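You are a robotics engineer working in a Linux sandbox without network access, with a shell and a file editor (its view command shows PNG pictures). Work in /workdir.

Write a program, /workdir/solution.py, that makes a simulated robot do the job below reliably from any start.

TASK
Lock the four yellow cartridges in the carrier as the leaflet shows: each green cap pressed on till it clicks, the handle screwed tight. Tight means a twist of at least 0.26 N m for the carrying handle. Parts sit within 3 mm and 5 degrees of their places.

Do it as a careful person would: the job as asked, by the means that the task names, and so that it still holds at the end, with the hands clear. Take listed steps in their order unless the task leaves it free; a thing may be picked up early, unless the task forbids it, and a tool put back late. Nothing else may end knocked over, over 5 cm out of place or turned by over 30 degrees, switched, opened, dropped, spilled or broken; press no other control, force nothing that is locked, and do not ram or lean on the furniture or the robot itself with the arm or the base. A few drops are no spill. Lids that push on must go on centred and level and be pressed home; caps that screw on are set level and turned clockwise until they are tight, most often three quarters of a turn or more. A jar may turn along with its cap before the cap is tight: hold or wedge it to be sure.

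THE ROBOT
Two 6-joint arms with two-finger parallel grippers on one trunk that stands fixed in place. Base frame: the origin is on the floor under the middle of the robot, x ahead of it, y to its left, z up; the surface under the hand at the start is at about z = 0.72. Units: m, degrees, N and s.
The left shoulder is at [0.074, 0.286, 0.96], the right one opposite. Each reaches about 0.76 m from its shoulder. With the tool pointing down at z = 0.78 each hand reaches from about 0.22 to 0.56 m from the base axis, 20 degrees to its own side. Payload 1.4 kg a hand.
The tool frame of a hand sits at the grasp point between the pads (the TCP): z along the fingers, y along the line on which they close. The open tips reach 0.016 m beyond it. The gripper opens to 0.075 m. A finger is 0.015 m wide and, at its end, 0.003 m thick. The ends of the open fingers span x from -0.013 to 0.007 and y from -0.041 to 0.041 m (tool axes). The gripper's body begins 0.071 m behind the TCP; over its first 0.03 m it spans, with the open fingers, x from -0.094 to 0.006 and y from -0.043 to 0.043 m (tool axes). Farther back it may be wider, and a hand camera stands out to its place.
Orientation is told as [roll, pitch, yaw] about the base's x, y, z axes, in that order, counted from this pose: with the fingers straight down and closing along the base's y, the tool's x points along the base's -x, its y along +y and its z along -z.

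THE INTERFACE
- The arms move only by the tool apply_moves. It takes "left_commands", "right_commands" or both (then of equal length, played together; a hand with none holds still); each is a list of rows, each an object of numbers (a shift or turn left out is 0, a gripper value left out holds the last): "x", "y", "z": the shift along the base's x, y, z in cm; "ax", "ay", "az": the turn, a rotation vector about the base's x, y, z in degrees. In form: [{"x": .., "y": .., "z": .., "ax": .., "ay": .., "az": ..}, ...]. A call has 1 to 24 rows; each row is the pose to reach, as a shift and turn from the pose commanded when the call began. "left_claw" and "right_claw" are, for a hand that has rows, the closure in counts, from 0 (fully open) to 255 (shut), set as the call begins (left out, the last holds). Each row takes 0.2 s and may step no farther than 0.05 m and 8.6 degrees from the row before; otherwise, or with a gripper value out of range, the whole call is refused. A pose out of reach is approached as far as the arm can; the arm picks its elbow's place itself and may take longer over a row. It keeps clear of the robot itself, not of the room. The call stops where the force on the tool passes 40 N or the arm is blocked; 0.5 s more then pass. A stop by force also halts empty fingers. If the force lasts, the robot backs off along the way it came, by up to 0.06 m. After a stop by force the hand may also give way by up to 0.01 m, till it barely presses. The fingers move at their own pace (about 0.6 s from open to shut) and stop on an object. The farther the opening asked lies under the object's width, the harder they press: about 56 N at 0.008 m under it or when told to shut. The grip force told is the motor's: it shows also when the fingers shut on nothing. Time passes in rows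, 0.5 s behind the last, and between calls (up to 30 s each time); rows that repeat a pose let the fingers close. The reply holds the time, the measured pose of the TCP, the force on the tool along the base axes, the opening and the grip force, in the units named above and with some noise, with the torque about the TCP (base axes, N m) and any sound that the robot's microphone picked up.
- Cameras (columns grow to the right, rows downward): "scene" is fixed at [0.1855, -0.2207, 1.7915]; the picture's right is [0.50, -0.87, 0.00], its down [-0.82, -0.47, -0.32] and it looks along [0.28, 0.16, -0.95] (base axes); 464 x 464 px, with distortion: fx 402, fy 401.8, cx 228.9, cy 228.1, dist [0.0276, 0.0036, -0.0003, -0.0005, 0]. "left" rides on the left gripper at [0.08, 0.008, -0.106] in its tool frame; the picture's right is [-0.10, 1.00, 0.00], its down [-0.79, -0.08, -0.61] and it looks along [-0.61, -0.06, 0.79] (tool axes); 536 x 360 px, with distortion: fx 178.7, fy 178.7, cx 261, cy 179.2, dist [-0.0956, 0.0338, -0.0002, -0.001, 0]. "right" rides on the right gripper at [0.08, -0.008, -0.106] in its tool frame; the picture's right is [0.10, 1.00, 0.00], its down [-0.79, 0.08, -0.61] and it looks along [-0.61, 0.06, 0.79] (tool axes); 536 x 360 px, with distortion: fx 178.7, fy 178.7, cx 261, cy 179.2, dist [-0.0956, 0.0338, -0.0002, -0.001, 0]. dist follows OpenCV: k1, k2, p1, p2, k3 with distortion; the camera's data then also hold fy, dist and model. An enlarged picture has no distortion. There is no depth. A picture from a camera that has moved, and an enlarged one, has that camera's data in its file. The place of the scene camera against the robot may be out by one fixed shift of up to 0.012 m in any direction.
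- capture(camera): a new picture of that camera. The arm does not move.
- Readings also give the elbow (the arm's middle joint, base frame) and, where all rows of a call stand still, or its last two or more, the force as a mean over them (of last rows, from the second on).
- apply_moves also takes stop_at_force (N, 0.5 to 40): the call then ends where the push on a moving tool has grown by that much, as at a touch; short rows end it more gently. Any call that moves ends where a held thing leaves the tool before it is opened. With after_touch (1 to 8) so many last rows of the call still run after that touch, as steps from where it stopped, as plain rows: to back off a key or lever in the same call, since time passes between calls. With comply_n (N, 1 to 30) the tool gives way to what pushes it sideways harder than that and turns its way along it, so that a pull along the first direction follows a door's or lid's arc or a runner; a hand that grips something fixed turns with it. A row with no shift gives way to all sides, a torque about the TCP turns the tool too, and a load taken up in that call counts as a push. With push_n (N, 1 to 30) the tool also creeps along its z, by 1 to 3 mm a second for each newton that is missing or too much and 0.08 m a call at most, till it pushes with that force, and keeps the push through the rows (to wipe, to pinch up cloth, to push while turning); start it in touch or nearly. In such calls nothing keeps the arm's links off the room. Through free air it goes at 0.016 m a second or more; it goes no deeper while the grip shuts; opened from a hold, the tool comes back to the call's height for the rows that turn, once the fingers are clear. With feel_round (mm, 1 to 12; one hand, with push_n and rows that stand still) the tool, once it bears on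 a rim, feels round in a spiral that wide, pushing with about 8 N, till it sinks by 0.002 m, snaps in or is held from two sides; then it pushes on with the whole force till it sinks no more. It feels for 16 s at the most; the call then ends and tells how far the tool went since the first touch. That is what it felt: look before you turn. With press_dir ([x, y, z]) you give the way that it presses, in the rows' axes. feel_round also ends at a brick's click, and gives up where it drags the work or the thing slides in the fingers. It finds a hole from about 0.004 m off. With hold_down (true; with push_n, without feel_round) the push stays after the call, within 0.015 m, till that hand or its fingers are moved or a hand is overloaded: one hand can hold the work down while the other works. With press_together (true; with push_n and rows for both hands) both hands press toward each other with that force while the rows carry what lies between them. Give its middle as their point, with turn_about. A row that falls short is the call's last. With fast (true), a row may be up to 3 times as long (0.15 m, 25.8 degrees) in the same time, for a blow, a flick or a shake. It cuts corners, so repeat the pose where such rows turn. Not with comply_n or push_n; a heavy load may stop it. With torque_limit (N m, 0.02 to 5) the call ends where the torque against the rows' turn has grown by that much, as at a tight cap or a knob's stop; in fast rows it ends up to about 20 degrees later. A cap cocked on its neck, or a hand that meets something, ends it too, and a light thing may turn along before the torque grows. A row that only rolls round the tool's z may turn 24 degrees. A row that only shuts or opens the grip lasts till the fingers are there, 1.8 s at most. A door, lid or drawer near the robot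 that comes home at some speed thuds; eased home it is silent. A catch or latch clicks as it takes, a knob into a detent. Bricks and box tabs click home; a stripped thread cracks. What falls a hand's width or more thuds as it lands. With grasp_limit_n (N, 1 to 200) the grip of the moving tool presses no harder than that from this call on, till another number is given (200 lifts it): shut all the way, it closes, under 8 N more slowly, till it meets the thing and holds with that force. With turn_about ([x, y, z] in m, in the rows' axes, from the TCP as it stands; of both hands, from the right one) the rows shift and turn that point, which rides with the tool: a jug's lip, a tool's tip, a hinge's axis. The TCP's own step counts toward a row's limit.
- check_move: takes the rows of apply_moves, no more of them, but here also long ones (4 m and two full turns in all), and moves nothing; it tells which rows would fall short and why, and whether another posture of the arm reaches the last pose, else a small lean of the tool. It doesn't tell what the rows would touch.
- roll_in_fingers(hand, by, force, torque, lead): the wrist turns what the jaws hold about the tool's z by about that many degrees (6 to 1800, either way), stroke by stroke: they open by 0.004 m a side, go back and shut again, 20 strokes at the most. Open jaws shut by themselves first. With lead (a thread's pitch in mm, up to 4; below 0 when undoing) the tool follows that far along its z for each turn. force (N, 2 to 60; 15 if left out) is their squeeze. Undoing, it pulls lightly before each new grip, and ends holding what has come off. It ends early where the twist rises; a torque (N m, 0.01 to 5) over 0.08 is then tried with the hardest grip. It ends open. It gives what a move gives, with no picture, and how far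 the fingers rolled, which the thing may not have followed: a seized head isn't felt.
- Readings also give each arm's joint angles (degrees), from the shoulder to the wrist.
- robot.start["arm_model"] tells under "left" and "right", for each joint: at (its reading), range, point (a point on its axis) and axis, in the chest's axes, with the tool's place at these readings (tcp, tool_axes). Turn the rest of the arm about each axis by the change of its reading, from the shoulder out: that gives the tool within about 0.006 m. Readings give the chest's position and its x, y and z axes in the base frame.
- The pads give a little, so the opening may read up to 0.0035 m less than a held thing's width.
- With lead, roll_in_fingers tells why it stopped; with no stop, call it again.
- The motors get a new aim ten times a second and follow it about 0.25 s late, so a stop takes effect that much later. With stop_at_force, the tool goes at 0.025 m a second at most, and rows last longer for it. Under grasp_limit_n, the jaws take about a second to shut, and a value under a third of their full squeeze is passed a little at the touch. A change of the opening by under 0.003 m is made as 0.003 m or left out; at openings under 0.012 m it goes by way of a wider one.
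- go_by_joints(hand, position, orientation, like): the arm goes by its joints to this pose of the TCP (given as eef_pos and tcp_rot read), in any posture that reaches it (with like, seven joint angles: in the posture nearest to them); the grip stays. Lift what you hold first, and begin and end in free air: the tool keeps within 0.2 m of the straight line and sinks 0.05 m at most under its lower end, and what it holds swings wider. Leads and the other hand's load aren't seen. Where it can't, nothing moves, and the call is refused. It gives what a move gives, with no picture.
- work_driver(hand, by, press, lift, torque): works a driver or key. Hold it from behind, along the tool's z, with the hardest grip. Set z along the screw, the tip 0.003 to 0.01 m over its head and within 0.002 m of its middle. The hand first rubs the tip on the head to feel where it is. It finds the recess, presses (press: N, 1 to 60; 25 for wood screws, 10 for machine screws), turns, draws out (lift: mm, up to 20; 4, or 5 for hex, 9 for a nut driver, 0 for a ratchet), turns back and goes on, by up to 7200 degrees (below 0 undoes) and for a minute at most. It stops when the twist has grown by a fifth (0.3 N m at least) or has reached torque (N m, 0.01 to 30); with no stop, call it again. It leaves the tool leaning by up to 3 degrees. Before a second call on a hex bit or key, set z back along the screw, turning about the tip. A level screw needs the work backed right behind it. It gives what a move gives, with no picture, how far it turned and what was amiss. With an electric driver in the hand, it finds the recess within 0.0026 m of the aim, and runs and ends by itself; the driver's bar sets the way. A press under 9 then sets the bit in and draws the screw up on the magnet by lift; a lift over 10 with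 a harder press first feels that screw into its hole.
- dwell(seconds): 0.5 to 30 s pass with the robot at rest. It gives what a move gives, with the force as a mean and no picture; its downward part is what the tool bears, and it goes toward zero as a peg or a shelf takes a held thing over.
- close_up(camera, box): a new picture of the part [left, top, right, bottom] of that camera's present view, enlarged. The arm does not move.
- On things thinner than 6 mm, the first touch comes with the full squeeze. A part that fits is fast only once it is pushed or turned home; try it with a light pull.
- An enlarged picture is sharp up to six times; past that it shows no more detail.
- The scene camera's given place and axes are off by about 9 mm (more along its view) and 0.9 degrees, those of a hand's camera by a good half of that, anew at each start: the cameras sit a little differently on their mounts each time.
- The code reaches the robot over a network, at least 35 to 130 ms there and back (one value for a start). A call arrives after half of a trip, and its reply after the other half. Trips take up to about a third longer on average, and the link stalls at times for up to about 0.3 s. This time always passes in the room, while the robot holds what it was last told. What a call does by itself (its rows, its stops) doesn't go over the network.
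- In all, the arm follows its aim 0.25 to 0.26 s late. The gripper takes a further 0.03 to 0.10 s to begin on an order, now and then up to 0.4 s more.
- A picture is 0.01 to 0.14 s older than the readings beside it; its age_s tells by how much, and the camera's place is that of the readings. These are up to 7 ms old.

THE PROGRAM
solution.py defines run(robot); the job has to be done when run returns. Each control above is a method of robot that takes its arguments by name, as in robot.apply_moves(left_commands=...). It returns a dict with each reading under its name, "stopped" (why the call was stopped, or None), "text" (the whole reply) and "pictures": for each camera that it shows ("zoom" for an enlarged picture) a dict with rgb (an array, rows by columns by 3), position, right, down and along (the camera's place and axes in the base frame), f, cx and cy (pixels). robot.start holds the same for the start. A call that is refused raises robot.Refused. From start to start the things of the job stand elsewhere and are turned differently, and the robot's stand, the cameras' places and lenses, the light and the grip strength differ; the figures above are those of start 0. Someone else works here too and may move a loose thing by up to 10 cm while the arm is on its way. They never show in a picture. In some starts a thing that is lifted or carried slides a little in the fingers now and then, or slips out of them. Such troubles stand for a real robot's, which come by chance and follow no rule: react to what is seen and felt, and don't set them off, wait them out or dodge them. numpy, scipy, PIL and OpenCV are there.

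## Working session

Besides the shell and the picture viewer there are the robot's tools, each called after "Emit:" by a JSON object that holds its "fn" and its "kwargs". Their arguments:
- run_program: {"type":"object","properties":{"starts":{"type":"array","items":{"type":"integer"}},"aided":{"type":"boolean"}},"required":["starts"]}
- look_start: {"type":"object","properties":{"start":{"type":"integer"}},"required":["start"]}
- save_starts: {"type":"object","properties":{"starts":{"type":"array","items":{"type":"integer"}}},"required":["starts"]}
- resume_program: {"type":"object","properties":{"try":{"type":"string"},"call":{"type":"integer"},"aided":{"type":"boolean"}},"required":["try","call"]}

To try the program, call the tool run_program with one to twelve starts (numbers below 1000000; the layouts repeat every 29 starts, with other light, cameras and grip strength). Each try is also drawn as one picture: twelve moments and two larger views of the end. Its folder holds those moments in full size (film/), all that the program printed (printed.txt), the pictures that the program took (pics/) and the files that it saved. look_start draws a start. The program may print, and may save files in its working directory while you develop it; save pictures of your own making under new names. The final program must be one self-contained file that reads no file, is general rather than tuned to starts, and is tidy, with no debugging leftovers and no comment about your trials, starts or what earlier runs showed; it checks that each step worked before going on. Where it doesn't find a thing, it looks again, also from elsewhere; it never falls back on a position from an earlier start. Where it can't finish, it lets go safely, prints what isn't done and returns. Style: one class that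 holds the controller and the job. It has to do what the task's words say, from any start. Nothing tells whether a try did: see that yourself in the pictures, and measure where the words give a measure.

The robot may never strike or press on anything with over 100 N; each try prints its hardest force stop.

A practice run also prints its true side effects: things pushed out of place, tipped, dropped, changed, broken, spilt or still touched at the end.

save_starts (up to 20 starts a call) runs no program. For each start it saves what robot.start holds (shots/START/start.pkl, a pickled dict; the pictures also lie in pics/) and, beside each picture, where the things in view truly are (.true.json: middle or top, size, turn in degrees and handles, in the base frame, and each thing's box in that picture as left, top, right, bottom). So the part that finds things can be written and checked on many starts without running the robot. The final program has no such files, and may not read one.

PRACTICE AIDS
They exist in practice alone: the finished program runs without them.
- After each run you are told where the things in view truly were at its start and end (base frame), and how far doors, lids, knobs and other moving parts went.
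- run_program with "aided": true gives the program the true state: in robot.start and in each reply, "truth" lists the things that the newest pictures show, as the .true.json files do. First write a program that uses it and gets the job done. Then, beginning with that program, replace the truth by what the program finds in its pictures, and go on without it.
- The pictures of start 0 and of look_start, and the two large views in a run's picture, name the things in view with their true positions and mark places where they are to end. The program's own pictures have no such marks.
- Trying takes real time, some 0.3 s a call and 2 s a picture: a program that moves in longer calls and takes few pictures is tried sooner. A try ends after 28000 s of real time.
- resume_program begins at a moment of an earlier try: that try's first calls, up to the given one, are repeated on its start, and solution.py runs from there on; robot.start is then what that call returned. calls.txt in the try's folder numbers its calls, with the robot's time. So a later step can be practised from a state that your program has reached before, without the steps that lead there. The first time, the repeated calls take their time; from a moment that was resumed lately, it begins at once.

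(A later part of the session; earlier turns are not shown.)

```bash
cd /workdir/my/src; cat 30_vision* 40_core*
```

```text
# ---------------------------------------------------------------- pictures

def likeness(rgb):
    """How much each white-balanced pixel looks like each paint, from 0 to 1."""
    red, green, blue = np.moveaxis(rgb, -1, 0)
    total = red + green + blue + 12
    warm, leafy = (red - blue) / total, (green - (red + blue) / 2) / total
    is_blue = ramp(-warm - leafy, 0.05, 0.2)
    is_green = ramp(leafy - 0.5 * warm, 0.04, 0.2)
    is_yellow = ramp(warm + 3 * leafy, 0.31, 0.5) * ramp(warm, 0.1, 0.25)
    is_grey = ramp(np.abs(warm) + np.abs(leafy), 0.125, 0.065)
    return np.stack([0 * total, is_blue, is_green, is_yellow, is_grey * ramp(total, 350, 250), is_grey], -1)


def project(view, points):
    """Pixels of points given in the camera's frame; far outside the picture if the lens can't see them."""
    depth = np.maximum(points[..., 2], 1e-4)
    x, y = points[..., 0] / depth, points[..., 1] / depth
    r2 = np.minimum(x * x + y * y, 9)
    k1, k2, p1, p2, k3 = view.distortion
    gain = 1 + r2 * (k1 + r2 * (k2 + r2 * k3))
    x, y = x * gain + 2 * p1 * x * y + p2 * (r2 + 2 * x * x), y * gain + p1 * (r2 + 2 * y * y) + 2 * p2 * x * y
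    return np.clip(np.stack([x, y], -1) * view.focal + view.centre, -9000, 9000)


def sample(image, pixels, border=cv2.BORDER_REPLICATE):
    return cv2.remap(image, pixels.astype(np.float32), None, cv2.INTER_LINEAR, borderMode=border)


def ray_hits(solid, eye, rays):
    """Multiple of each ray at which it first meets a solid (all in the solid's frame), and the paint there."""
    with np.errstate(all="ignore"):
        if solid.profile is None:
            depth = (np.array([0, solid.top]) - eye[2]) / rays[:, 2:]
            spot = np.abs(eye[:2] + depth[..., None] * rays[:, None, :2])
            inside = norm(np.maximum(spot - solid.half + solid.corner, 0), axis=2) < solid.corner
            inside &= (norm(spot - POCKETS[1], axis=2) >= solid.hole) & (depth > 0)
            return np.where(inside, depth, np.inf).min(1), np.full(len(rays), BLUE)
        (r0, z0), (r1, z1) = solid.profile[:-1].T, solid.profile[1:].T
        flat = z0 == z1
        slope = np.where(flat, 0, (r1 - r0) / (z1 - z0))
        rise, radius = rays[:, 2:], r0 + slope * (eye[2] - z0)
        square, mixed = (rays[:, :2] ** 2).sum(1, keepdims=True), rays[:, :2] @ eye[:2, None]
        a, b = square - (slope * rise) ** 2, mixed - radius * slope * rise
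        root = np.sqrt(b * b - a * (eye[:2] @ eye[:2] - radius ** 2))
        depth = np.full(a.shape, np.inf)
        for hit in ((-b - root) / a, (-b + root) / a):
            z = eye[2] + hit * rise
            depth = np.where(((z - z0) * (z - z1) <= 0) & (hit > 0) & (hit < depth), hit, depth)
        hit = (z0 - eye[2]) / rise
        r = np.sqrt(eye[:2] @ eye[:2] + 2 * hit * mixed + hit * hit * square)
        depth = np.where(flat, np.where(((r - r0) * (r - r1) <= 0) & (hit > 0), hit, np.inf), depth)
        return depth.min(1), solid.paint[depth.argmin(1)]


def cast(scene, rays):
    """First hits of rays from the origin in a scene of (pose, part) pairs: depths and paints."""
    depth, paint = np.full(len(rays), np.inf), np.full(len(rays), OTHER)
    ways = rays / norm(rays, axis=1, keepdims=True)
    for pose, kind in scene:
        middle = apply(pose, kind.skin.mean(0))[0]
        size = norm(kind.skin - kind.skin.mean(0), axis=1).max() + 5 * MM
        near = np.flatnonzero(middle @ middle - (ways @ middle) ** 2 < size ** 2)
        for solid in kind.solids if len(near) else ():
            back = inv(pose @ solid.at)
            hit, colour = ray_hits(solid, back[:3, 3], rays[near] @ back[:3, :3].T)
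            paint[near] = np.where(hit < depth[near], colour, paint[near])
            depth[near] = np.minimum(hit, depth[near])
    return depth, paint


def ring(radius, step):
    count = int(np.clip(2 * np.pi * radius / step, 16, 120))
    return turn(Z, (np.arange(count) + 0.5) * 2 * np.pi / count)[:, :3, 0]


def edge_rows(points, along, outward, paint):
    return np.column_stack([*np.broadcast_arrays(points, along, outward), np.broadcast_to(paint, len(points))])


def plate_edges(solid, eye, step):
    """Edges of a plate as seen from eye, in rows of point, direction, outward direction and paint."""
    straight = solid.half - solid.corner
    round_ = ring(solid.corner, step)
    points, normals = [round_ * solid.corner + np.sign(round_) * straight], [round_]
    line = np.linspace(-straight, straight, int(2 * straight / step) + 2)[:, None]
    for out in turn(Z, np.arange(4) * 90 * DEG)[:, :3, 0]:
        points.append(out * solid.half + line * np.cross(UP, out))
        normals.append(out + 0 * line)
    for pocket in POCKETS if solid.hole else ():
        points.append(ring(solid.hole, step) * solid.hole + [*pocket, 0])
        normals.append(-ring(solid.hole, step))
    points, normals = np.vstack(points), np.vstack(normals)
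    upper = (((eye - points) * normals).sum(1) > 0) != (eye[2] > solid.top)
    points[:, 2] = upper * solid.top
    return edge_rows(points, np.cross(UP, normals), normals + np.outer(2 * upper - 1, UP), BLUE)


def lathe_edges(solid, eye, step):
    """Edges of a solid of revolution as seen from eye, in the same rows."""
    corners, paint, rows = solid.profile, solid.paint, []
    slopes = np.diff(corners, axis=0) / norm(np.diff(corners, axis=0), axis=1, keepdims=True)
    normals = slopes[:, ::-1] * [1, -1]

    def swept(out, pair):
        return out * pair[..., :1] + UP * pair[..., 1:]

    for i in range(1, len(slopes)):
        out = ring(corners[i, 0], step)
        points, along = swept(out, corners[i]), np.cross(UP, out)
        before, after = swept(out, normals[i - 1]), swept(out, normals[i])
        see_before, see_after = (((eye - points) * normal).sum(1) > 0 for normal in (before, after))
        convex = normals[i - 1] @ slopes[i] < 0
        if convex:
            rim = edge_rows(points, along, before + after, np.where(see_before, paint[i - 1], paint[i]))
            rows.append(rim[see_before != see_after])
        if paint[i - 1] != paint[i]:
            k, way, seen = (i, -1, see_after) if paint[i - 1] == STEEL else (i - 1, 1, see_before)
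            border = edge_rows(points, along, way * swept(out, slopes[k]), paint[k])
            rows.append(border[see_before & see_after if convex else seen])
        elif convex and i not in solid.smooth and paint[i] != STEEL:
            rows.append(edge_rows(points, along, before, paint[i])[see_before & see_after])
    for i in np.flatnonzero(normals[:, 0] > 0.2):
        cosine = normals[i] @ (corners[i] - [0, eye[2]]) / (normals[i, 0] * norm(eye[:2]) + 1e-12)
        count = round(norm(corners[i + 1] - corners[i]) / step)
        line = corners[i] + np.outer(np.arange(count) + 0.5, corners[i + 1] - corners[i]) / max(count, 1)
        for way in (1, -1) if abs(cosine) < 1 else ():
            out = turn(Z, np.arctan2(eye[1], eye[0]) + way * np.arccos(cosine))[:3, 0]
            rows.append(edge_rows(swept(out, line), swept(out, slopes[i]), swept(out, normals[i]), paint[i]))
    return np.vstack(rows)


def visible_edges(view, pose, kind, scene, hulls):
    """Points on the edges that a part should show, with their pixels and outward normals.

    The part's pose, the scene and the hulls of the robot are given in the camera's frame.
    """
    step = 6 * max(norm(apply(pose, kind.middle)), 0.08) / view.focal[0]
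    rows = []
    for solid in kind.solids:
        edges = (plate_edges if solid.profile is None else lathe_edges)(solid, inv(pose @ solid.at)[:3, 3], step)
        edges[:, :9] = (edges[:, :9].reshape(-1, 3) @ solid.at[:3, :3].T).reshape(-1, 9)
        edges[:, :3] += solid.at[:3, 3]
        rows.append(edges)
    rows = np.vstack(rows)
    pixels = project(view, apply(pose, rows[:, :3]))
    rows = rows[((pixels > 4) & (pixels < np.array(view.image.shape[1::-1]) - 5)).all(1)]
    points, paint = apply(pose, rows[:, :3]), rows[:, 9].astype(int)
    pixels, distance = project(view, points), norm(points, axis=1)
    along, outward = (project(view, points + 1e-4 * rows[:, i:i + 3] @ pose[:3, :3].T) - pixels for i in (3, 6))
    normals = along[:, ::-1] * [1, -1] / (norm(along, axis=1, keepdims=True) + 1e-12)
    normals *= np.where((normals * outward).sum(1, keepdims=True) < 0, -1, 1)
    aside = np.c_[normals, 0 * distance] * points[:, 2:] / view.focal[0] * 1.5
    depth, met = (found.reshape(2, -1) for found in cast(scene, np.vstack([points + aside, points - aside])))
    keep = depth[0] * distance > distance - 5 * MM - 2 * norm(aside, axis=1)
    keep &= (depth[1] * distance > distance - 60 * MM) & (met[1] == paint)
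    keep &= (met[0] != paint) | (paint == BLUE) | (paint == GREEN)
    for _, planes in hulls:
        toward = (points + aside) @ planes[:, :3].T + 1e-12
        crossing = -planes[:, 3] / toward
        enter, leave = np.where(toward < 0, crossing, 0).max(1), np.where(toward > 0, crossing, np.inf).min(1)
        keep &= (enter > leave) | ((enter > 1) & (paint < BLACK))
    return Record(points=rows[keep, :3], pixels=pixels[keep], normals=normals[keep], paint=paint[keep],
                  inner=(met[0] == paint)[keep])


def seek_edges(view, edges, reach):
    """For each edge point, the offset along its normal of the best edge in the picture, and its strength."""
    steps = np.arange(-int(reach) - 4, int(reach) + 5)
    line = edges.pixels[:, None] + steps[:, None] * edges.normals[:, None]
    along = edges.normals[:, None, ::-1] * [1, -1]
    colours = sum(sample(view.image, line + aside * along) for aside in (-1.5, 0, 1.5)) / 3
    change = norm(colours[:, 4:-2] - colours[:, 2:-4], axis=2)
    contrast = change / (colours[:, 3:-3].mean(2) + 20)
    like = np.take_along_axis(likeness(colours), edges.paint[:, None, None], 2)[..., 0]
    fits = np.where(edges.inner[:, None], like[:, :-6] * like[:, 6:], np.clip(like[:, :-6] - like[:, 6:], 0, 1))
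    peak = np.pad((change[:, 1:-1] >= change[:, 2:]) & (change[:, 1:-1] > change[:, :-2]), ((0, 0), (1, 1)))
    strength, steps = ramp(contrast, 0, 0.12) * fits * peak, steps[3:-3]
    score = strength * (0.3 + 0.7 * ramp(contrast, 0, 0.5)) * np.exp(-(steps / reach) ** 2)
    row, best = np.arange(len(score)), score.argmax(1).clip(1, len(steps) - 2)
    low, mid, high = (change[row, best + i] for i in (-1, 0, 1))
    return steps[best] + np.clip(0.5 * (low - high) / (low - 2 * mid + high - 1e-6), -0.5, 0.5), strength[row, best]


def slide_edges(view, edges, colour, reach):
    """Shift in pixels that lays the whole outline best over a patch of its colour."""
    outer = ~edges.inner & (edges.paint == colour)
    pixels, normals = edges.pixels[outer], edges.normals[outer]
    if not len(pixels):
        return np.zeros(2)
    shifts = np.array(list(product(np.linspace(-reach, reach, 25), repeat=2)))
    like, band = np.ascontiguousarray(view.like[..., colour]), max(2, reach / 12)
    score = sum(way * sample(like, pixels - way * band * normals + shifts[:, None]).mean(1) for way in (1, -1))
    return shifts[(score - 0.05 * (shifts ** 2).sum(1) / reach ** 2).argmax()]


def edge_slopes(view, pose, edges):
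    """Pixels by which the edge points move outward with a step of the part, and with its seeming swell."""
    points = apply(pose, edges.points)
    moved = project(view, points[:, None] + 1e-5 * pose[:3, :3].T) - project(view, points)[:, None]
    slope = (moved * edges.normals[:, None]).sum(2) / 1e-5
    swell = np.hypot(0.3, 0.2 * MM * norm(slope, axis=1)) * ~edges.inner
    return np.c_[np.cross(edges.points, slope), slope, swell]


def edge_information(pose, slopes, offsets, weights):
    """What edge offsets tell of a part's pose, allowing for swell and for flaws of the model."""
    sight = inv(pose)[:3, 3]
    flaws = np.diag(np.repeat([0.15 * DEG, 0.2 * MM], 3) ** 2)
    flaws[3:, 3:] += np.outer(sight, sight) * 0.004 ** 2
    nuisance = np.c_[slopes[:, :6] @ np.linalg.cholesky(flaws), slopes[:, 6]]
    both = np.c_[nuisance, slopes[:, :6], offsets]
    gram = both.T @ (both * weights[:, None])
    gram = gram[7:, 7:] - gram[7:, :7] @ np.linalg.solve(gram[:7, :7] + np.eye(7), gram[:7, 7:])
    return gram[:6, :6], gram[:6, 6]


CELL = 3 * MM
TABLE_CELLS = np.stack(np.meshgrid(np.arange(0.13, 0.86, CELL), np.arange(-0.54, 0.62, CELL), indexing="ij"), -1)


def footprints(kind, rest):
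    """Headings of a part at rest, each with a filter that answers to its patch on a map of the table."""
    reach = int(norm(apply(rest, kind.skin)[:, :2], axis=1).max() / CELL) + 6
    cells = np.stack(np.meshgrid(*[np.arange(-reach, reach + 1) * CELL] * 2, indexing="ij"), -1)
    rays = np.c_[cells.reshape(-1, 2), np.full(cells.size // 2, -9.0)]
    level = lean(rest) % np.pi < DEG
    span = 360 if not level else 1 if kind.solids[0].profile is not None else 90
    for angle in (np.arange(0, span, 10) - 40) * DEG:
        paint = cast([(shift(z=-9.0) @ turn(Z, angle) @ rest, kind)], rays)[1].reshape(cells.shape[:2])
        inside = (paint != OTHER if level else paint == kind.colour).astype(np.uint8)
        around = cv2.dilate(inside, np.ones((9, 9))) - cv2.dilate(inside, np.ones((3, 3)))
        yield angle, (inside / inside.sum() - 0.7 * around / around.sum()).astype(np.float32)


# ---------------------------------------------------------------- the job

class CarrierJob:
    """The controller of both arms and the job that it does."""

    def __init__(self, robot):
        self.robot, self.random = robot, np.random.default_rng(0)
        self.arms = []
        for i, (name, side) in enumerate(SIDES.items()):
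            shoulder = shift(*robot.start["chest position"]) @ shift(0.06, 0.3 * side)
            self.arms.append(Record(name=name, side=side, slots=slice(30 * i, 30 * i + 30), shoulder=shoulder,
                                    errors=ERROR_MEAN.copy(), load=(6, UP, 0), aim=None, lag=0, held=None,
                                    width=0, origin=None, white=np.ones(3), view=None))
        self.covariance = np.diag(np.tile(ERROR_SPREAD, 2) ** 2)
        self.things, self.lost, self.tried = [], [], []
        for kind in [CARRIER] + [CARTRIDGE] * 4 + [YOKE] + [CAP] * 4 + [HANDLE]:
            count = len(self.covariance)
            self.covariance = np.pad(self.covariance, (0, 6))
            self.lost.append(Record(slots=slice(count, count + 6), kind=kind, pose=EYE, on=None,
                                    seat=None, match=None, shown=0, zone=[]))
        self.carrier, self.board = self.lost[0], None
        self.clicked, self.screwed, self.tight = False, 0, False
        self.body = [block(300, 440, 805, 860, at=shift(-0.135)), block(300, 440, 0, 805, at=shift(-0.17)),
                     drum(50, 860, 1800, shift(-0.1)), *(drum(50, -100, 20, arm.shoulder) for arm in self.arms)]
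        self.furniture = [block(400, 700, 0, 950, at=shift(0.6))]
        self.read(robot.start)
        for arm in self.arms:
            arm.aim = arm.reading

    # ------------------------------------------------------------ where arms and things truly are

    def read(self, reply):
        """Take the readings of a reply."""
        self.reply = reply
        self.clicked |= any(sound in (reply.get("heard") or "") for sound in ("snap", "click"))
        for arm in self.arms:
            axes = Rotation.from_euler("xyz", reply[arm.name + "_tcp_rot"], degrees=True).as_matrix()
            arm.reading = frame(reply[arm.name + "_eef_pos"], axes) @ pointing(0, 0)
            joints = joints_for(inv(arm.shoulder) @ arm.reading)
            if arm.aim is not None:
                self.fade_wander(arm, np.abs(joints - arm.joints) @ JOINT_LEVERS)
            arm.joints, arm.opening = joints, reply[arm.name + "_width"]

    def fade_wander(self, arm, travel):
        kept, slots = np.exp(-travel / 0.2), np.arange(arm.slots.start, arm.slots.stop)[WANDER]
        arm.errors[WANDER] *= kept
        self.covariance[slots] *= kept
        self.covariance[:, slots] *= kept
        self.covariance[slots, slots] += (1 - kept ** 2) * ERROR_SPREAD[WANDER] ** 2

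    def true_joints(self, arm):
        sag = arm.errors[SOFTNESS] * weight_torques(arm.joints, LINK_MASSES + [arm.load])
        return arm.joints + arm.errors[OFFSETS] + sag

    def true_links(self, arm, joints):
        links = arm.shoulder @ twist(arm.errors[SHOULDER]) @ link_poses(joints)
        links[..., 6, :, :] = links[..., 6, :, :] @ twist(arm.errors[WANDER])
        return links

    def tool(self, arm):
        return self.true_links(arm, self.true_joints(arm))[6]

    def solve(self, arm, tool):
        """True joint angles for true poses of the tool."""
        return joints_for(inv(arm.shoulder @ twist(arm.errors[SHOULDER])) @ tool @ inv(twist(arm.errors[WANDER])))

    def tool_with_slopes(self, arm, joints, load, mount=None):
        """True pose of the tool, or of the camera on its mount, and how it changes with the unknowns."""
        errors = arm.errors + np.vstack([np.zeros(30), 1e-6 * np.eye(30)])
        joints = joints + errors[:, OFFSETS] + errors[:, SOFTNESS] * weight_torques(joints, LINK_MASSES + [load])
        poses = arm.shoulder @ twist(errors[:, SHOULDER]) @ link_poses(joints)[:, 6] @ twist(errors[:, WANDER])
        if mount is not None:
            poses = poses @ mount @ twist(errors[:, MOUNT])
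        slopes = np.zeros((6, len(self.covariance)))
        slopes[:, arm.slots] = untwist(inv(poses[0]) @ poses[1:]).T / 1e-6
        return poses[0], slopes

    def pose_with_slopes(self, thing):
        """True pose of a thing, which may ride on an arm or on the carrier, and its slopes."""
        if thing.on is None:
            under, slopes = EYE, np.zeros((6, len(self.covariance)))
        elif thing.on in self.arms:
            under, slopes = self.tool_with_slopes(thing.on, thing.on.joints, thing.on.load)
        else:
            under, slopes = self.pose_with_slopes(thing.on)
        slopes = adjoint(inv(thing.pose)) @ slopes
        slopes[:, thing.slots] += np.eye(6)
        return under @ thing.pose, slopes

    def pose(self, thing):
        if thing.on in self.arms:
            return self.tool(thing.on) @ thing.pose
        return thing.pose if thing.on is None else self.pose(thing.on) @ thing.pose

    def middle(self, thing):
        return apply(self.pose(thing), thing.kind.middle)[0]

    def believe(self, thing, on, pose, turns, shifts, pivot=None):
        """Start afresh with a thing's pose on its support, with spreads (degrees, mm) along the support's axes."""
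        thing.on, thing.pose = on, pose
        self.covariance[thing.slots] = self.covariance[:, thing.slots] = 0
        self.doubt(thing, turns, shifts, pivot)

    def doubt(self, thing, turns, shifts, pivot=None):
        pivot = apply(thing.pose, thing.kind.middle)[0] if pivot is None else pivot
        spread = adjoint(inv(thing.pose) @ frame(pivot)) * np.r_[np.multiply(turns, DEG), np.multiply(shifts, MM)]
        self.covariance[thing.slots, thing.slots] += spread @ spread.T

    def correct(self, step):
        for arm in self.arms:
            arm.errors = arm.errors + step[arm.slots]
        for thing in self.things:
            thing.pose = thing.pose @ twist(step[thing.slots])

    # ------------------------------------------------------------ looking

    def balls(self, arm, joints=None, opening=None):
        """Middles and radii of the balls that cover an arm."""
        links = self.true_links(arm, self.true_joints(arm) if joints is None else joints)
        lumps = arm_lumps(arm.side, arm.opening if opening is None else opening)
        middles = np.concatenate([apply(links[..., link, :, :], balls[:, :3]) for link, balls in lumps], -2)
        return middles, np.concatenate([balls[:, 3] for _, balls in lumps])

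    def other(self, arm):
        return self.arms[arm is self.arms[0]]

    def camera(self, view):
        return self.tool_with_slopes(view.arm, view.joints, view.load, view.mount)

    def picture(self, arm, box=None):
        """A new view of a hand camera, whole or enlarged."""
        if box is None:
            shot = self.robot.capture(camera=arm.name)["pictures"][arm.name]
        else:
            shot = self.robot.close_up(camera=arm.name, box=[int(edge) for edge in box])["pictures"]["zoom"]
        axes = Rotation.from_matrix(np.c_[shot["right"], shot["down"], shot["along"]]).as_matrix()
        image = cv2.GaussianBlur(np.asarray(shot["rgb"] / arm.white, np.float32), (0, 0), 0.8)
        other = self.other(arm)
        links = self.true_links(other, self.true_joints(other))
        view = Record(arm=arm, joints=arm.joints, load=arm.load, image=image, like=likeness(image),
                      mount=inv(arm.reading) @ frame(shot["position"], axes),
                      focal=np.array([shot["f"], shot.get("fy") or shot["f"]]),
                      centre=np.array([shot["cx"], shot["cy"]]),
                      distortion=np.zeros(5) if shot.get("dist") is None else shot["dist"],
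                      hand=[wrap(balls) for _, balls in arm_lumps(arm.side, arm.opening)[-4:]],
                      beside=[wrap(balls, links[link]) for link, balls in arm_lumps(other.side, other.opening)]
                      + [PLATFORM])
        arm.view = view if box is None else arm.view
        return view

    def balance_white(self, view):
        """Take the camera's colour cast from the grey fingers."""
        mask = np.zeros(view.image.shape[:2], np.uint8)
        for corners, _ in self.robot_in(view, EYE)[2:4]:
            cv2.fillConvexPoly(mask, cv2.convexHull(project(view, corners).astype(np.int32)), 1)
        grey = view.image[cv2.erode(mask, np.ones((25, 25))) > 0] + 0.1
        view.arm.white = view.arm.white * np.median(grey / grey.mean(1, keepdims=True), 0)

    def robot_in(self, view, camera):
        """The hulls of the robot that may hide things in a view, in the camera's frame."""
        mount = view.mount @ twist(view.arm.errors[MOUNT])
        return [(apply(inv(eye), corners), planes @ eye)
                for eye, hulls in ((mount, view.hand), (camera, view.beside)) for corners, planes in hulls]

    def sightings(self, view, things):
        """For each of the things in a view: its pose seen from the camera, the slopes of that, its edges."""
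        camera, camera_slopes = self.camera(view)
        scene = [(inv(camera) @ self.pose(thing), thing.kind) for thing in self.things]
        hulls, found = self.robot_in(view, camera), []
        for thing in things:
            pose, slopes = self.pose_with_slopes(thing)
            pose = inv(camera) @ pose
            edges = visible_edges(view, pose, thing.kind, scene, hulls)
            if len(edges.points) >= 8:
                found.append(Record(thing=thing, pose=pose, edges=edges, edge_slopes=edge_slopes(view, pose, edges),
                                    slopes=slopes - adjoint(inv(pose)) @ camera_slopes))
        return found

    def measure(self, view, sighting, stage):
        """Seek the edges of a sighting, from stage to stage in a narrower band."""
        edges, outward = sighting.edges, sighting.edge_slopes[:, :6] @ sighting.slopes
        spread = np.sqrt(((outward @ self.covariance) * outward).sum(1).mean())
        sighting.finest = 2.5 + 0.6 * MM * np.median(norm(sighting.edge_slopes[:, 3:6], axis=1))
        sighting.reach = max(sighting.finest, min(3 * spread + 1, 45) * 0.55 ** stage)
        if stage == 0 and sighting.reach > 8:
            sighting.offsets = edges.normals @ slide_edges(view, edges, sighting.thing.kind.colour, sighting.reach)
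            sighting.strength = np.full(len(edges.points), 0.5)
        else:
            sighting.offsets, sighting.strength = seek_edges(view, edges, sighting.reach)
        sighting.misses = sighting.offsets

    def absorb(self, view, things):
        """Iterated Kalman update from a view. Leaves in each thing the share of its outline that matched."""
        count = len(self.covariance)
        moved, last = np.zeros(count), False
        for thing in things:
            thing.match = None
        for stage in range(9):
            sightings = self.sightings(view, things)
            for seen in sightings:
                self.measure(view, seen, stage)
                if last:
                    hits = (seen.strength > 0.25) & (np.abs(seen.offsets) < 0.55 * seen.finest)
                    outer = ~seen.edges.inner * np.where(seen.edges.paint == STEEL, 0.3, 1)
                    seen.thing.match = hits @ outer / outer.sum() if outer.sum() > 6 else None
                    seen.thing.shown = outer.sum()
            if last:
                sightings = [seen for seen in sightings if (seen.thing.match or 0) > 0.45]
            for softness in (1, 0.6, 0.45):
                information, pull = np.zeros((count, count)), np.zeros(count)
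                for seen in sightings:
                    weights = seen.strength / (1 + (seen.misses / (softness * seen.reach)) ** 2) ** 2
                    weights = weights * np.where(seen.edges.paint == STEEL, 0.3, 1) * (3 / seen.reach) ** 2
                    square, line = edge_information(seen.pose, seen.edge_slopes, seen.offsets, weights)
                    information += seen.slopes.T @ square @ seen.slopes
                    pull += seen.slopes.T @ line
                gain = np.linalg.solve(np.eye(count) + self.covariance @ information, self.covariance)
                step = gain @ (pull + information @ moved) - moved
                for seen in sightings:
                    seen.misses = seen.offsets - seen.edge_slopes[:, :6] @ seen.slopes @ step
            self.correct(step)
            moved += step
            if last:
                break
            last = stage == 7 or all(seen.reach <= seen.finest for seen in sightings)
        self.covariance = (gain + gain.T) / 2
```

```bash
cd /workdir/my/src; cat 50_find* 60_move*
```

```text
    # ------------------------------------------------------------ finding things

    def inside_board(self, places):
        """How far places (x, y) lie within the rim of the board."""
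        if self.board is None:
            return np.ones(np.shape(places)[:-1])
        return (BOARD_HALF - np.abs((places - self.board[:2, 3]) @ self.board[:2, :2])).min(-1)

    def floor(self, places):
        return np.where(self.inside_board(places) > 0, BOARD_TOP, TABLE_TOP)

    def uncovered(self, view, things):
        """Mask of the pixels in which neither the robot nor one of these things shows."""
        camera = self.camera(view)[0]
        mask = np.ones(view.image.shape[:2], np.uint8)
        shapes = [corners for corners, _ in self.robot_in(view, camera)]
        shapes += [apply(inv(camera) @ self.pose(thing), block_skin(box)) for thing in things for box in thing.kind.blocks]
        for corners in shapes:
            corners = corners[corners[:, 2] > 0.25 * norm(corners, axis=1)]
            if len(corners) > 2:
                cv2.fillConvexPoly(mask, cv2.convexHull(project(view, corners).astype(np.int32)), 0)
        return cv2.erode(mask, np.ones((3, 3))).astype(np.float32)

    def overhead(self, views, masks, colour, height):
        """Map of the table: how well the views agree on a colour at a height over it."""
        points = np.dstack([TABLE_CELLS, self.floor(TABLE_CELLS) + height])
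        total, weight = 0, 0.4
        for view, mask in zip(views, masks):
            camera = self.camera(view)[0]
            pixels = project(view, apply(inv(camera), points))
            seen = sample(mask, pixels, cv2.BORDER_CONSTANT) * ramp(norm(points - camera[:3, 3], axis=2), 0.95, 0.55)
            total, weight = total + seen * sample(np.ascontiguousarray(view.like[..., colour]), pixels), weight + seen
        return (total / weight).astype(np.float32)

    def guesses(self, kind, rest, views):
        """Places where a part may rest in this way, likeliest first: each a score and the poses that fit there."""
        masks = [self.uncovered(view, self.things) for view in views]
        if kind is CARTRIDGE:  # its steel top may hide all of its yellow
            masks = [mask * (1 - 0.8 * view.like[..., STEEL]) for mask, view in zip(masks, views)]
        height = apply(rest, kind.middle)[0, 2]
        levels = {0: 1} if height < 0.06 else {-0.13: -0.3, -0.07: 0.4, 0: 0.4, 0.06: 0.4, 0.13: -0.3}
        evidence = sum(weight * self.overhead(views, masks, kind.colour, height + h) for h, weight in levels.items())
        angles, filters = zip(*footprints(kind, rest))
        scores = np.array([cv2.filter2D(evidence, -1, kernel, borderType=cv2.BORDER_CONSTANT) for kernel in filters])
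        poses = turn(Z, np.array(angles)) @ rest
        for _ in range(6):
            best = np.unravel_index(scores.argmax(), scores.shape)
            if scores[best] < 0.2:
                break
            near = norm(TABLE_CELLS - TABLE_CELLS[best[1:]], axis=2) < np.ptp(kind.skin, axis=0).min() / 2 + 0.01
            places, rivals, chosen = TABLE_CELLS[near], scores[:, near], []
            for i in np.argsort(-rivals.max(1)):
                if rivals[i].max() > 0.8 * scores[best] and all(pose[:3, 2] @ poses[i][:3, 2] < 0.5 for pose in chosen):
                    place = places[rivals[i].argmax()]
                    chosen.append(shift(*place, self.floor(place)) @ poses[i])
            yield scores[best], chosen[:3]
            scores[:, near] = 0

    def rest(self, thing, pose, spread):
        """Believe that a thing rests at about this pose. At the board's rim its height and tilt are open."""
        at_rim = abs(self.inside_board(apply(pose, thing.kind.middle)[0, :2])) < 0.025
        tilt = 0.15 if lean(pose) % np.pi < DEG else 15 if at_rim else 2 if thing.kind is HANDLE else 0.5
        height = 10 if at_rim or thing.kind is YOKE else 0.4
        self.believe(thing, None, pose, (tilt, tilt, 6), (spread, spread, height))

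    def snapshot(self):
        return (self.covariance.copy(), [arm.errors.copy() for arm in self.arms],
                [(thing, thing.on, thing.pose, thing.match) for thing in self.things])

    def restore(self, snapshot):
        self.covariance = snapshot[0].copy()
        for arm, errors in zip(self.arms, snapshot[1]):
            arm.errors = errors.copy()
        for thing, *state in snapshot[2]:
            thing.on, thing.pose, thing.match = state

    def by_showing(self, thing, views):
        """The views that show a thing, those that show most of it first."""
        shown = [sum(len(seen.edges.points) for seen in self.sightings(view, [thing])) for view in views]
        return [views[i] for i in np.argsort(shown)[::-1] if shown[i]]

    def painted(self, thing, view):
        """The share of a thing's patch in a view that has its paints, and the area of that patch in pixels."""
        camera = self.camera(view)[0]
        pose = inv(camera) @ self.pose(thing)
        skin = apply(pose, thing.kind.skin)
        skin = skin[:, :2] / np.maximum(skin[:, 2:], 0.03)
        low, high = skin.min(0) - 0.01, skin.max(0) + 0.01
        rays = np.c_[np.array(list(product(*np.linspace(low, high, 70).T))), np.ones(4900)]
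        depth, paint = cast([(pose, thing.kind)], rays)
        others = [(inv(camera) @ self.pose(other), other.kind) for other in self.things if other is not thing]
        pixels = project(view, rays)[None]
        like = np.choose(paint, [sample(np.ascontiguousarray(view.like[..., i]), pixels)[0] for i in range(6)])
        like = np.maximum(like, 0.5 * (paint == STEEL))  # steel may mirror any colour
        seen = sample(self.uncovered(view, []), pixels, cv2.BORDER_CONSTANT)[0] * (depth < cast(others, rays)[0])
        return (like @ seen + 0.5) / (seen.sum() + 1), seen.sum() * np.prod((high - low) * view.focal) / 4900

    def choose_pose(self, thing, poses, views, spread):
        """Fit a resting thing from each of some rival poses and keep the best fit; its mean match."""
        before, trials = self.snapshot(), []
        for pose in poses:
            self.rest(thing, pose, spread)
            matches = []
            for view in self.by_showing(thing, views)[:4]:
                self.absorb(view, [thing])
                matches += [thing.match] if thing.match is not None else []
            patches = [self.painted(thing, view) for view in views if len(poses) > 1]
            fill = sum((share - 0.4) * area for share, area in patches)
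            trials.append(Record(match=sum(matches) / (len(matches) + 0.1), fill=fill, after=self.snapshot()))
            self.restore(before)
        self.note("rivals", thing, poses, trials)
        least = max(0.45, 0.75 * max(trial.match for trial in trials))
        best = max(trials, key=lambda trial: (trial.match > least, trial.fill))
        if best.match > least:
            self.restore(best.after)
        return best.match > least

    def find(self, thing, views, spread=8):
        """Search the views for a lost thing, among what isn't one of the known things."""
        for rest in thing.kind.rests:
            guesses = list(self.guesses(thing.kind, rest, views))
            self.things.append(thing)
            if any(self.choose_pose(thing, poses, views, spread) for _, poses in guesses):
                self.lost.remove(thing)
                return True
            self.things.remove(thing)
        return False

    def find_all(self, views):
        failed = set()
        for thing in list(self.lost):
            if thing.kind.name not in failed and not self.find(thing, views):
                failed.add(thing.kind.name)

    def find_carrier(self, views):
        """Find the carrier in the single view that shows it best, as the arms are not yet known well."""
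        best = [max([score for score, _ in self.guesses(CARRIER, EYE, [view])], default=0) for view in views]
        for i in np.argsort(best)[::-1]:
            if self.find(self.carrier, [views[i]], 25):
                for view in self.by_showing(self.carrier, views[:i] + views[i + 1:]):
                    self.absorb(view, [self.carrier])
                return True
        return False

    def lose(self, thing):
        """Give up a thing's pose, and keep clear of where it may be now."""
        if thing in self.lost:
            return
        height = np.ptp(thing.kind.skin[:, 2]) / MM
        thing.zone = [drum(100 + np.abs(thing.kind.skin[:, :2]).max() / MM, 0, height,
                           shift(*self.middle(thing)[:2], BOARD_TOP))]
        thing.on = thing.seat = thing.match = None
        self.things.remove(thing)
        self.lost.append(thing)

    def refit(self, views):
        """Go through the views once more with all known things, giving less weight to the first fits."""
        self.covariance[:60, :60] += np.diag(np.tile(0.2 * ERROR_SPREAD, 2) ** 2)
        for thing in self.things:
            self.doubt(thing, (0, 0, 1), (3, 3, 0))
        for view in views:
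            self.fade_wander(view.arm, 1)
            self.absorb(view, self.things)

    def note(self, *what):
        pass

    # ------------------------------------------------------------ keeping clear

    def obstacles(self, skip=()):
        blocks = self.body + self.furniture + [box for thing in self.lost for box in thing.zone]
        for thing in self.things:
            if thing not in skip and thing.on not in self.arms:
                pose = self.pose(thing)
                blocks += [Record(half=box.half, corner=box.corner, at=pose @ box.at) for box in thing.kind.blocks]
        return blocks

    def clearance(self, arm, joints, blocks, opening=None, laden=False, other=None):
        """Least gap to the blocks, the other arm and the arm itself for each row of joint angles."""
        points, radii = self.balls(arm, joints, opening)
        beside, beside_radii = self.balls(self.other(arm), other)
        own = np.full(len(joints), np.inf)
        if laden and arm.held:
            skin = apply(self.true_links(arm, joints)[:, 6] @ arm.held.pose, arm.held.kind.skin)
            points, radii = np.concatenate([points, skin], 1), np.r_[radii, np.zeros(skin.shape[1])]
        few = np.flatnonzero((radii > 0.02) | (np.arange(len(radii)) % 4 == 0))
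        gaps = cdist(points[:, few].reshape(-1, 3), beside[::2]) - beside_radii[::2]
        own = np.minimum(own, (gaps.min(1).reshape(len(joints), -1) - radii[few]).min(1) - 0.03)
        hand = few[few >= 12]
        gaps = norm(points[:, hand, None] - points[:, None, :4], axis=3).min(2) - radii[hand] - radii[0]
        least = np.minimum(np.minimum(own, gaps.min(1)), 0.06)
        x, y, z = (np.ascontiguousarray(points[..., i]) for i in range(3))
        for box in blocks:
            low, high = (box.at[:3, 3] + way * (np.abs(box.at[:3, :3]) @ box.half + 0.09) for way in (-1, 1))
            row, ball = np.nonzero((z < high[2]) & (x > low[0]) & (x < high[0]) & (y > low[1]) & (y < high[1]))
            if len(row):
                np.minimum.at(least, row, block_distance(box, apply(inv(box.at), points[row, ball])) - radii[ball])
        return least

    def room(self, arm, joints):
        return joint_room(joints - arm.errors[OFFSETS])

    def route(self, arm, goal, margin):
        """Corners in joint space of a way to the goal that keeps a margin, except near its ends. None if none is found.

        Two random trees grow from the ends, in turn by shifts of the tool and toward poses between the ends.
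        """
        blocks, ends = self.obstacles(), np.array([self.true_joints(arm), goal])
        end_gaps, least_room = self.clearance(arm, ends, blocks, laden=True), min(0, self.room(arm, ends).min())

        def rays(starts, targets, longest=np.inf):
            """How far, as a share, each straight way is free."""
            lengths = norm((targets - starts) * JOINT_LEVERS, axis=1) + 1e-9
            count = int(min(lengths.max(), longest) / 0.014) + 2
            shares = np.minimum(1, longest / lengths)[:, None] * np.arange(count + 1) / count
            joints = (starts[:, None] + shares[:, 1:, None] * (targets - starts)[:, None]).reshape(-1, 6)
            away = norm((joints[:, None] - ends) * JOINT_LEVERS, axis=2)
            wanted = np.minimum((end_gaps - 2 * MM + 3 * margin * away).min(1), margin)
            fine = (self.clearance(arm, joints, blocks, laden=True) > wanted) & (self.room(arm, joints) > least_room - DEG)
            return shares[np.arange(len(starts)), fine.reshape(len(starts), -1).cumprod(1).sum(1)]

        def shortened(way):
            corners = [0]
            while corners[-1] < len(way) - 1:
                here = corners[-1]
                later = np.arange(len(way) - 1, here, -1)
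                corners.append(later[((rays(way[[here] * len(later)], way[later]) == 1) | (later == here + 1)).argmax()])
            return way[corners]

        nodes, parents, trees, tried = ends, [None, None], np.array([0, 1]), set()
        for _ in range(25):
            ours, theirs = np.flatnonzero(trees == 0), np.flatnonzero(trees == 1)
            spans = cdist(nodes[ours] * JOINT_LEVERS, nodes[theirs] * JOINT_LEVERS)
            spans[[i in tried for i in ours]] += 0.3
            spans[:, [j in tried for j in theirs]] += 0.3
            pairs = np.unravel_index(np.argsort(spans, None)[:40:10], spans.shape)
            pairs = np.c_[ours[pairs[0]], theirs[pairs[1]]]
            tried.update(pairs.ravel())
            for way in pairs[rays(*nodes[pairs.T]) == 1].tolist():
                while parents[way[0]] is not None:
                    way.insert(0, parents[way[0]])
                while parents[way[-1]] is not None:
                    way.append(parents[way[-1]])
                return shortened(nodes[way])
            for tree, members in enumerate((ours, theirs)):
                stops = between(*self.true_links(arm, ends)[:, 6], self.random.uniform(0, 1, 12))
                stops = turn(Z, self.random.normal(0, 0.4, 12)) @ twist(self.random.normal(0, 0.15, (12, 6))) @ stops
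                stops[:, :3, 3] = self.random.uniform([0.2, -0.35, 0.85], [0.6, 0.35, 1.25], (12, 3))
                targets = self.solve(arm, stops)
                starts = members[cdist(targets * JOINT_LEVERS, nodes[members] * JOINT_LEVERS).argmin(1)]
                movers = np.r_[starts, starts[:4]]
                shifts = frame(self.random.normal([0, 0, 0.05], 0.05, (len(movers), 3)))
                targets = np.vstack([targets, self.solve(arm, shifts @ self.true_links(arm, nodes[movers])[:, 6])])
                starts = np.r_[starts, movers]
                steps = rays(nodes[starts], targets, 0.12)[:, None] * (targets - nodes[starts])
                grown = norm(steps * JOINT_LEVERS, axis=1) > 0.02
                nodes = np.vstack([nodes, (nodes[starts] + steps)[grown]])
                parents += list(starts[grown])
                trees = np.r_[trees, np.full(grown.sum(), tree)]
        return None

    # ------------------------------------------------------------ moving

    def loaded(self, arm, joints):
        """Joint angles to command so that the soft joints, under their load, come to these readings."""
        return joints - weight_torques(joints, [arm.load]) / JOINT_STIFFNESS

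    def command(self, arm, joints):
        return arm.shoulder @ link_poses(self.loaded(arm, joints) + arm.lag)[..., 6, :, :]

    def bear(self, arm, force, place=None):
        """From the next move on, carry a weight at a place in the tool frame; below zero, press down there."""
        arm.load = (6, arm.load[1] if place is None else place, force / 9.81)

    def send(self, arm, joints, touching=False, step=0.048, **options):
        """Move through rows of true joint angles. A hand that touches something may be stopped; gives the reason."""
        joints = joints - arm.errors[OFFSETS] - arm.errors[SOFTNESS] * weight_torques(joints, LINK_MASSES + [arm.load])
        poses, before = [], arm.aim
        for pose in self.command(arm, joints):
            way = untwist(inv(before) @ pose)
            parts = int(max(norm(way[:3]) / (8.2 * DEG), norm(way[3:]) / step)) + 1
            poses += list(between(before, pose, np.arange(1, parts + 1) / parts))
            before = pose
        for poses in np.array_split(np.array(poses), (len(poses) + 23) // 24):
            shifts = (poses[:, :3, 3] - arm.aim[:3, 3]) * 100
            turns = untwist(poses @ inv(arm.aim))[:, :3] / DEG
            rows = [dict(zip(("x", "y", "z", "ax", "ay", "az"), row)) for row in np.c_[shifts, turns].tolist()]
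            self.read(self.robot.apply_moves(**{arm.name + "_commands": rows}, **options))
            stopped = self.reply["stopped"]
            arm.aim = arm.reading if stopped else poses[-1]
            self.check_hold(arm)
            if stopped and not touching:
                raise RuntimeError(f"the {arm.name} arm was {stopped}")
            if stopped:
                return stopped
        if not touching:
            arm.lag = (joints_for(inv(arm.shoulder) @ arm.aim) - self.loaded(arm, arm.joints)).clip(-MOST_LAG, MOST_LAG)
        return None

    def check_hold(self, arm):
        if arm.held and arm.opening < 0.5 * arm.width:
            thing, arm.held = arm.held, None
            self.lose(thing)
            self.bear(arm, 0)
            raise RuntimeError(f"the {thing.kind.name} slipped out of the fingers")

    def fingers(self, arm, opening):
        closure = round(255 * (1 - np.clip(opening / FULL_OPENING, 0, 1)))
        self.read(self.robot.apply_moves(**{arm.name + "_commands": [{"x": 0.0}], arm.name + "_claw": closure}))

    def glide(self, arm, goal, step=0.015, **options):
        """Go straight to a true pose of the tool."""
        start = self.tool(arm)
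        way = untwist(inv(start) @ goal)
        rows = int(max(norm(way[3:]), 0.25 * norm(way[:3])) / step) + 1
        return self.send(arm, self.solve(arm, between(start, goal, np.arange(1, rows + 1) / rows)), step=1.5 * step, **options)

    def settle(self, arm, goal, way=UP, within=0.7 * MM):
        """Work the tool against the joints' friction onto the line through a pose along a way."""
        for _ in range(4):
            miss = goal[:3, 3] - self.tool(arm)[:3, 3]
            if norm(np.cross(miss, way)) < within and abs(miss @ way) < 3 * within:
                break
            self.glide(arm, between(self.tool(arm), goal, 0.8))

    def travel(self, arm, goal):
        """Go to true joint angles on a free way, more slowly where it is narrow. False if there is none."""
        for margin in (0.022, 0.016, 0.01):
            corners = self.route(arm, goal, margin)
            if corners is not None:
                break
        else:
            return False
        line = np.vstack([np.linspace(a, b, int(norm((b - a) * JOINT_LEVERS) / 0.008) + 2)[1:]
                          for a, b in zip(corners, corners[1:])])
        line = np.vstack([corners[0], line])
        tools = self.true_links(arm, line)[:, 6]
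        steps = untwist(inv(tools[:-1]) @ tools[1:])
        lengths = np.maximum(norm(steps[:, 3:], axis=1), 0.33 * norm(steps[:, :3], axis=1))
        from_end = np.minimum(np.cumsum(lengths), np.cumsum(lengths[::-1])[::-1])
        gaps = self.clearance(arm, line[1:], self.obstacles(), laden=True)
        pace = np.clip(np.minimum(0.008 + 0.8 * gaps, 0.012 + 0.7 * from_end), 0.008, 0.035 if arm.held else 0.045)
        clock = np.r_[0, np.cumsum(lengths / pace)]
        ticks = np.linspace(0, clock[-1], int(clock[-1]) + 2)[1:]
        self.send(arm, np.column_stack([np.interp(ticks, clock, angles) for angles in line.T]))
        arm.lag = 0
        arm.aim = self.command(arm, arm.joints)
        return True

    def reach(self, arm, tool):
        return self.room(arm, self.solve(arm, tool)) > -3 * DEG and self.travel(arm, self.solve(arm, tool))

    def park(self, arm):
        return np.abs(arm.joints - PARKED).max() < 4 * DEG or self.travel(arm, self.true_joints(arm) - arm.joints + PARKED)
```

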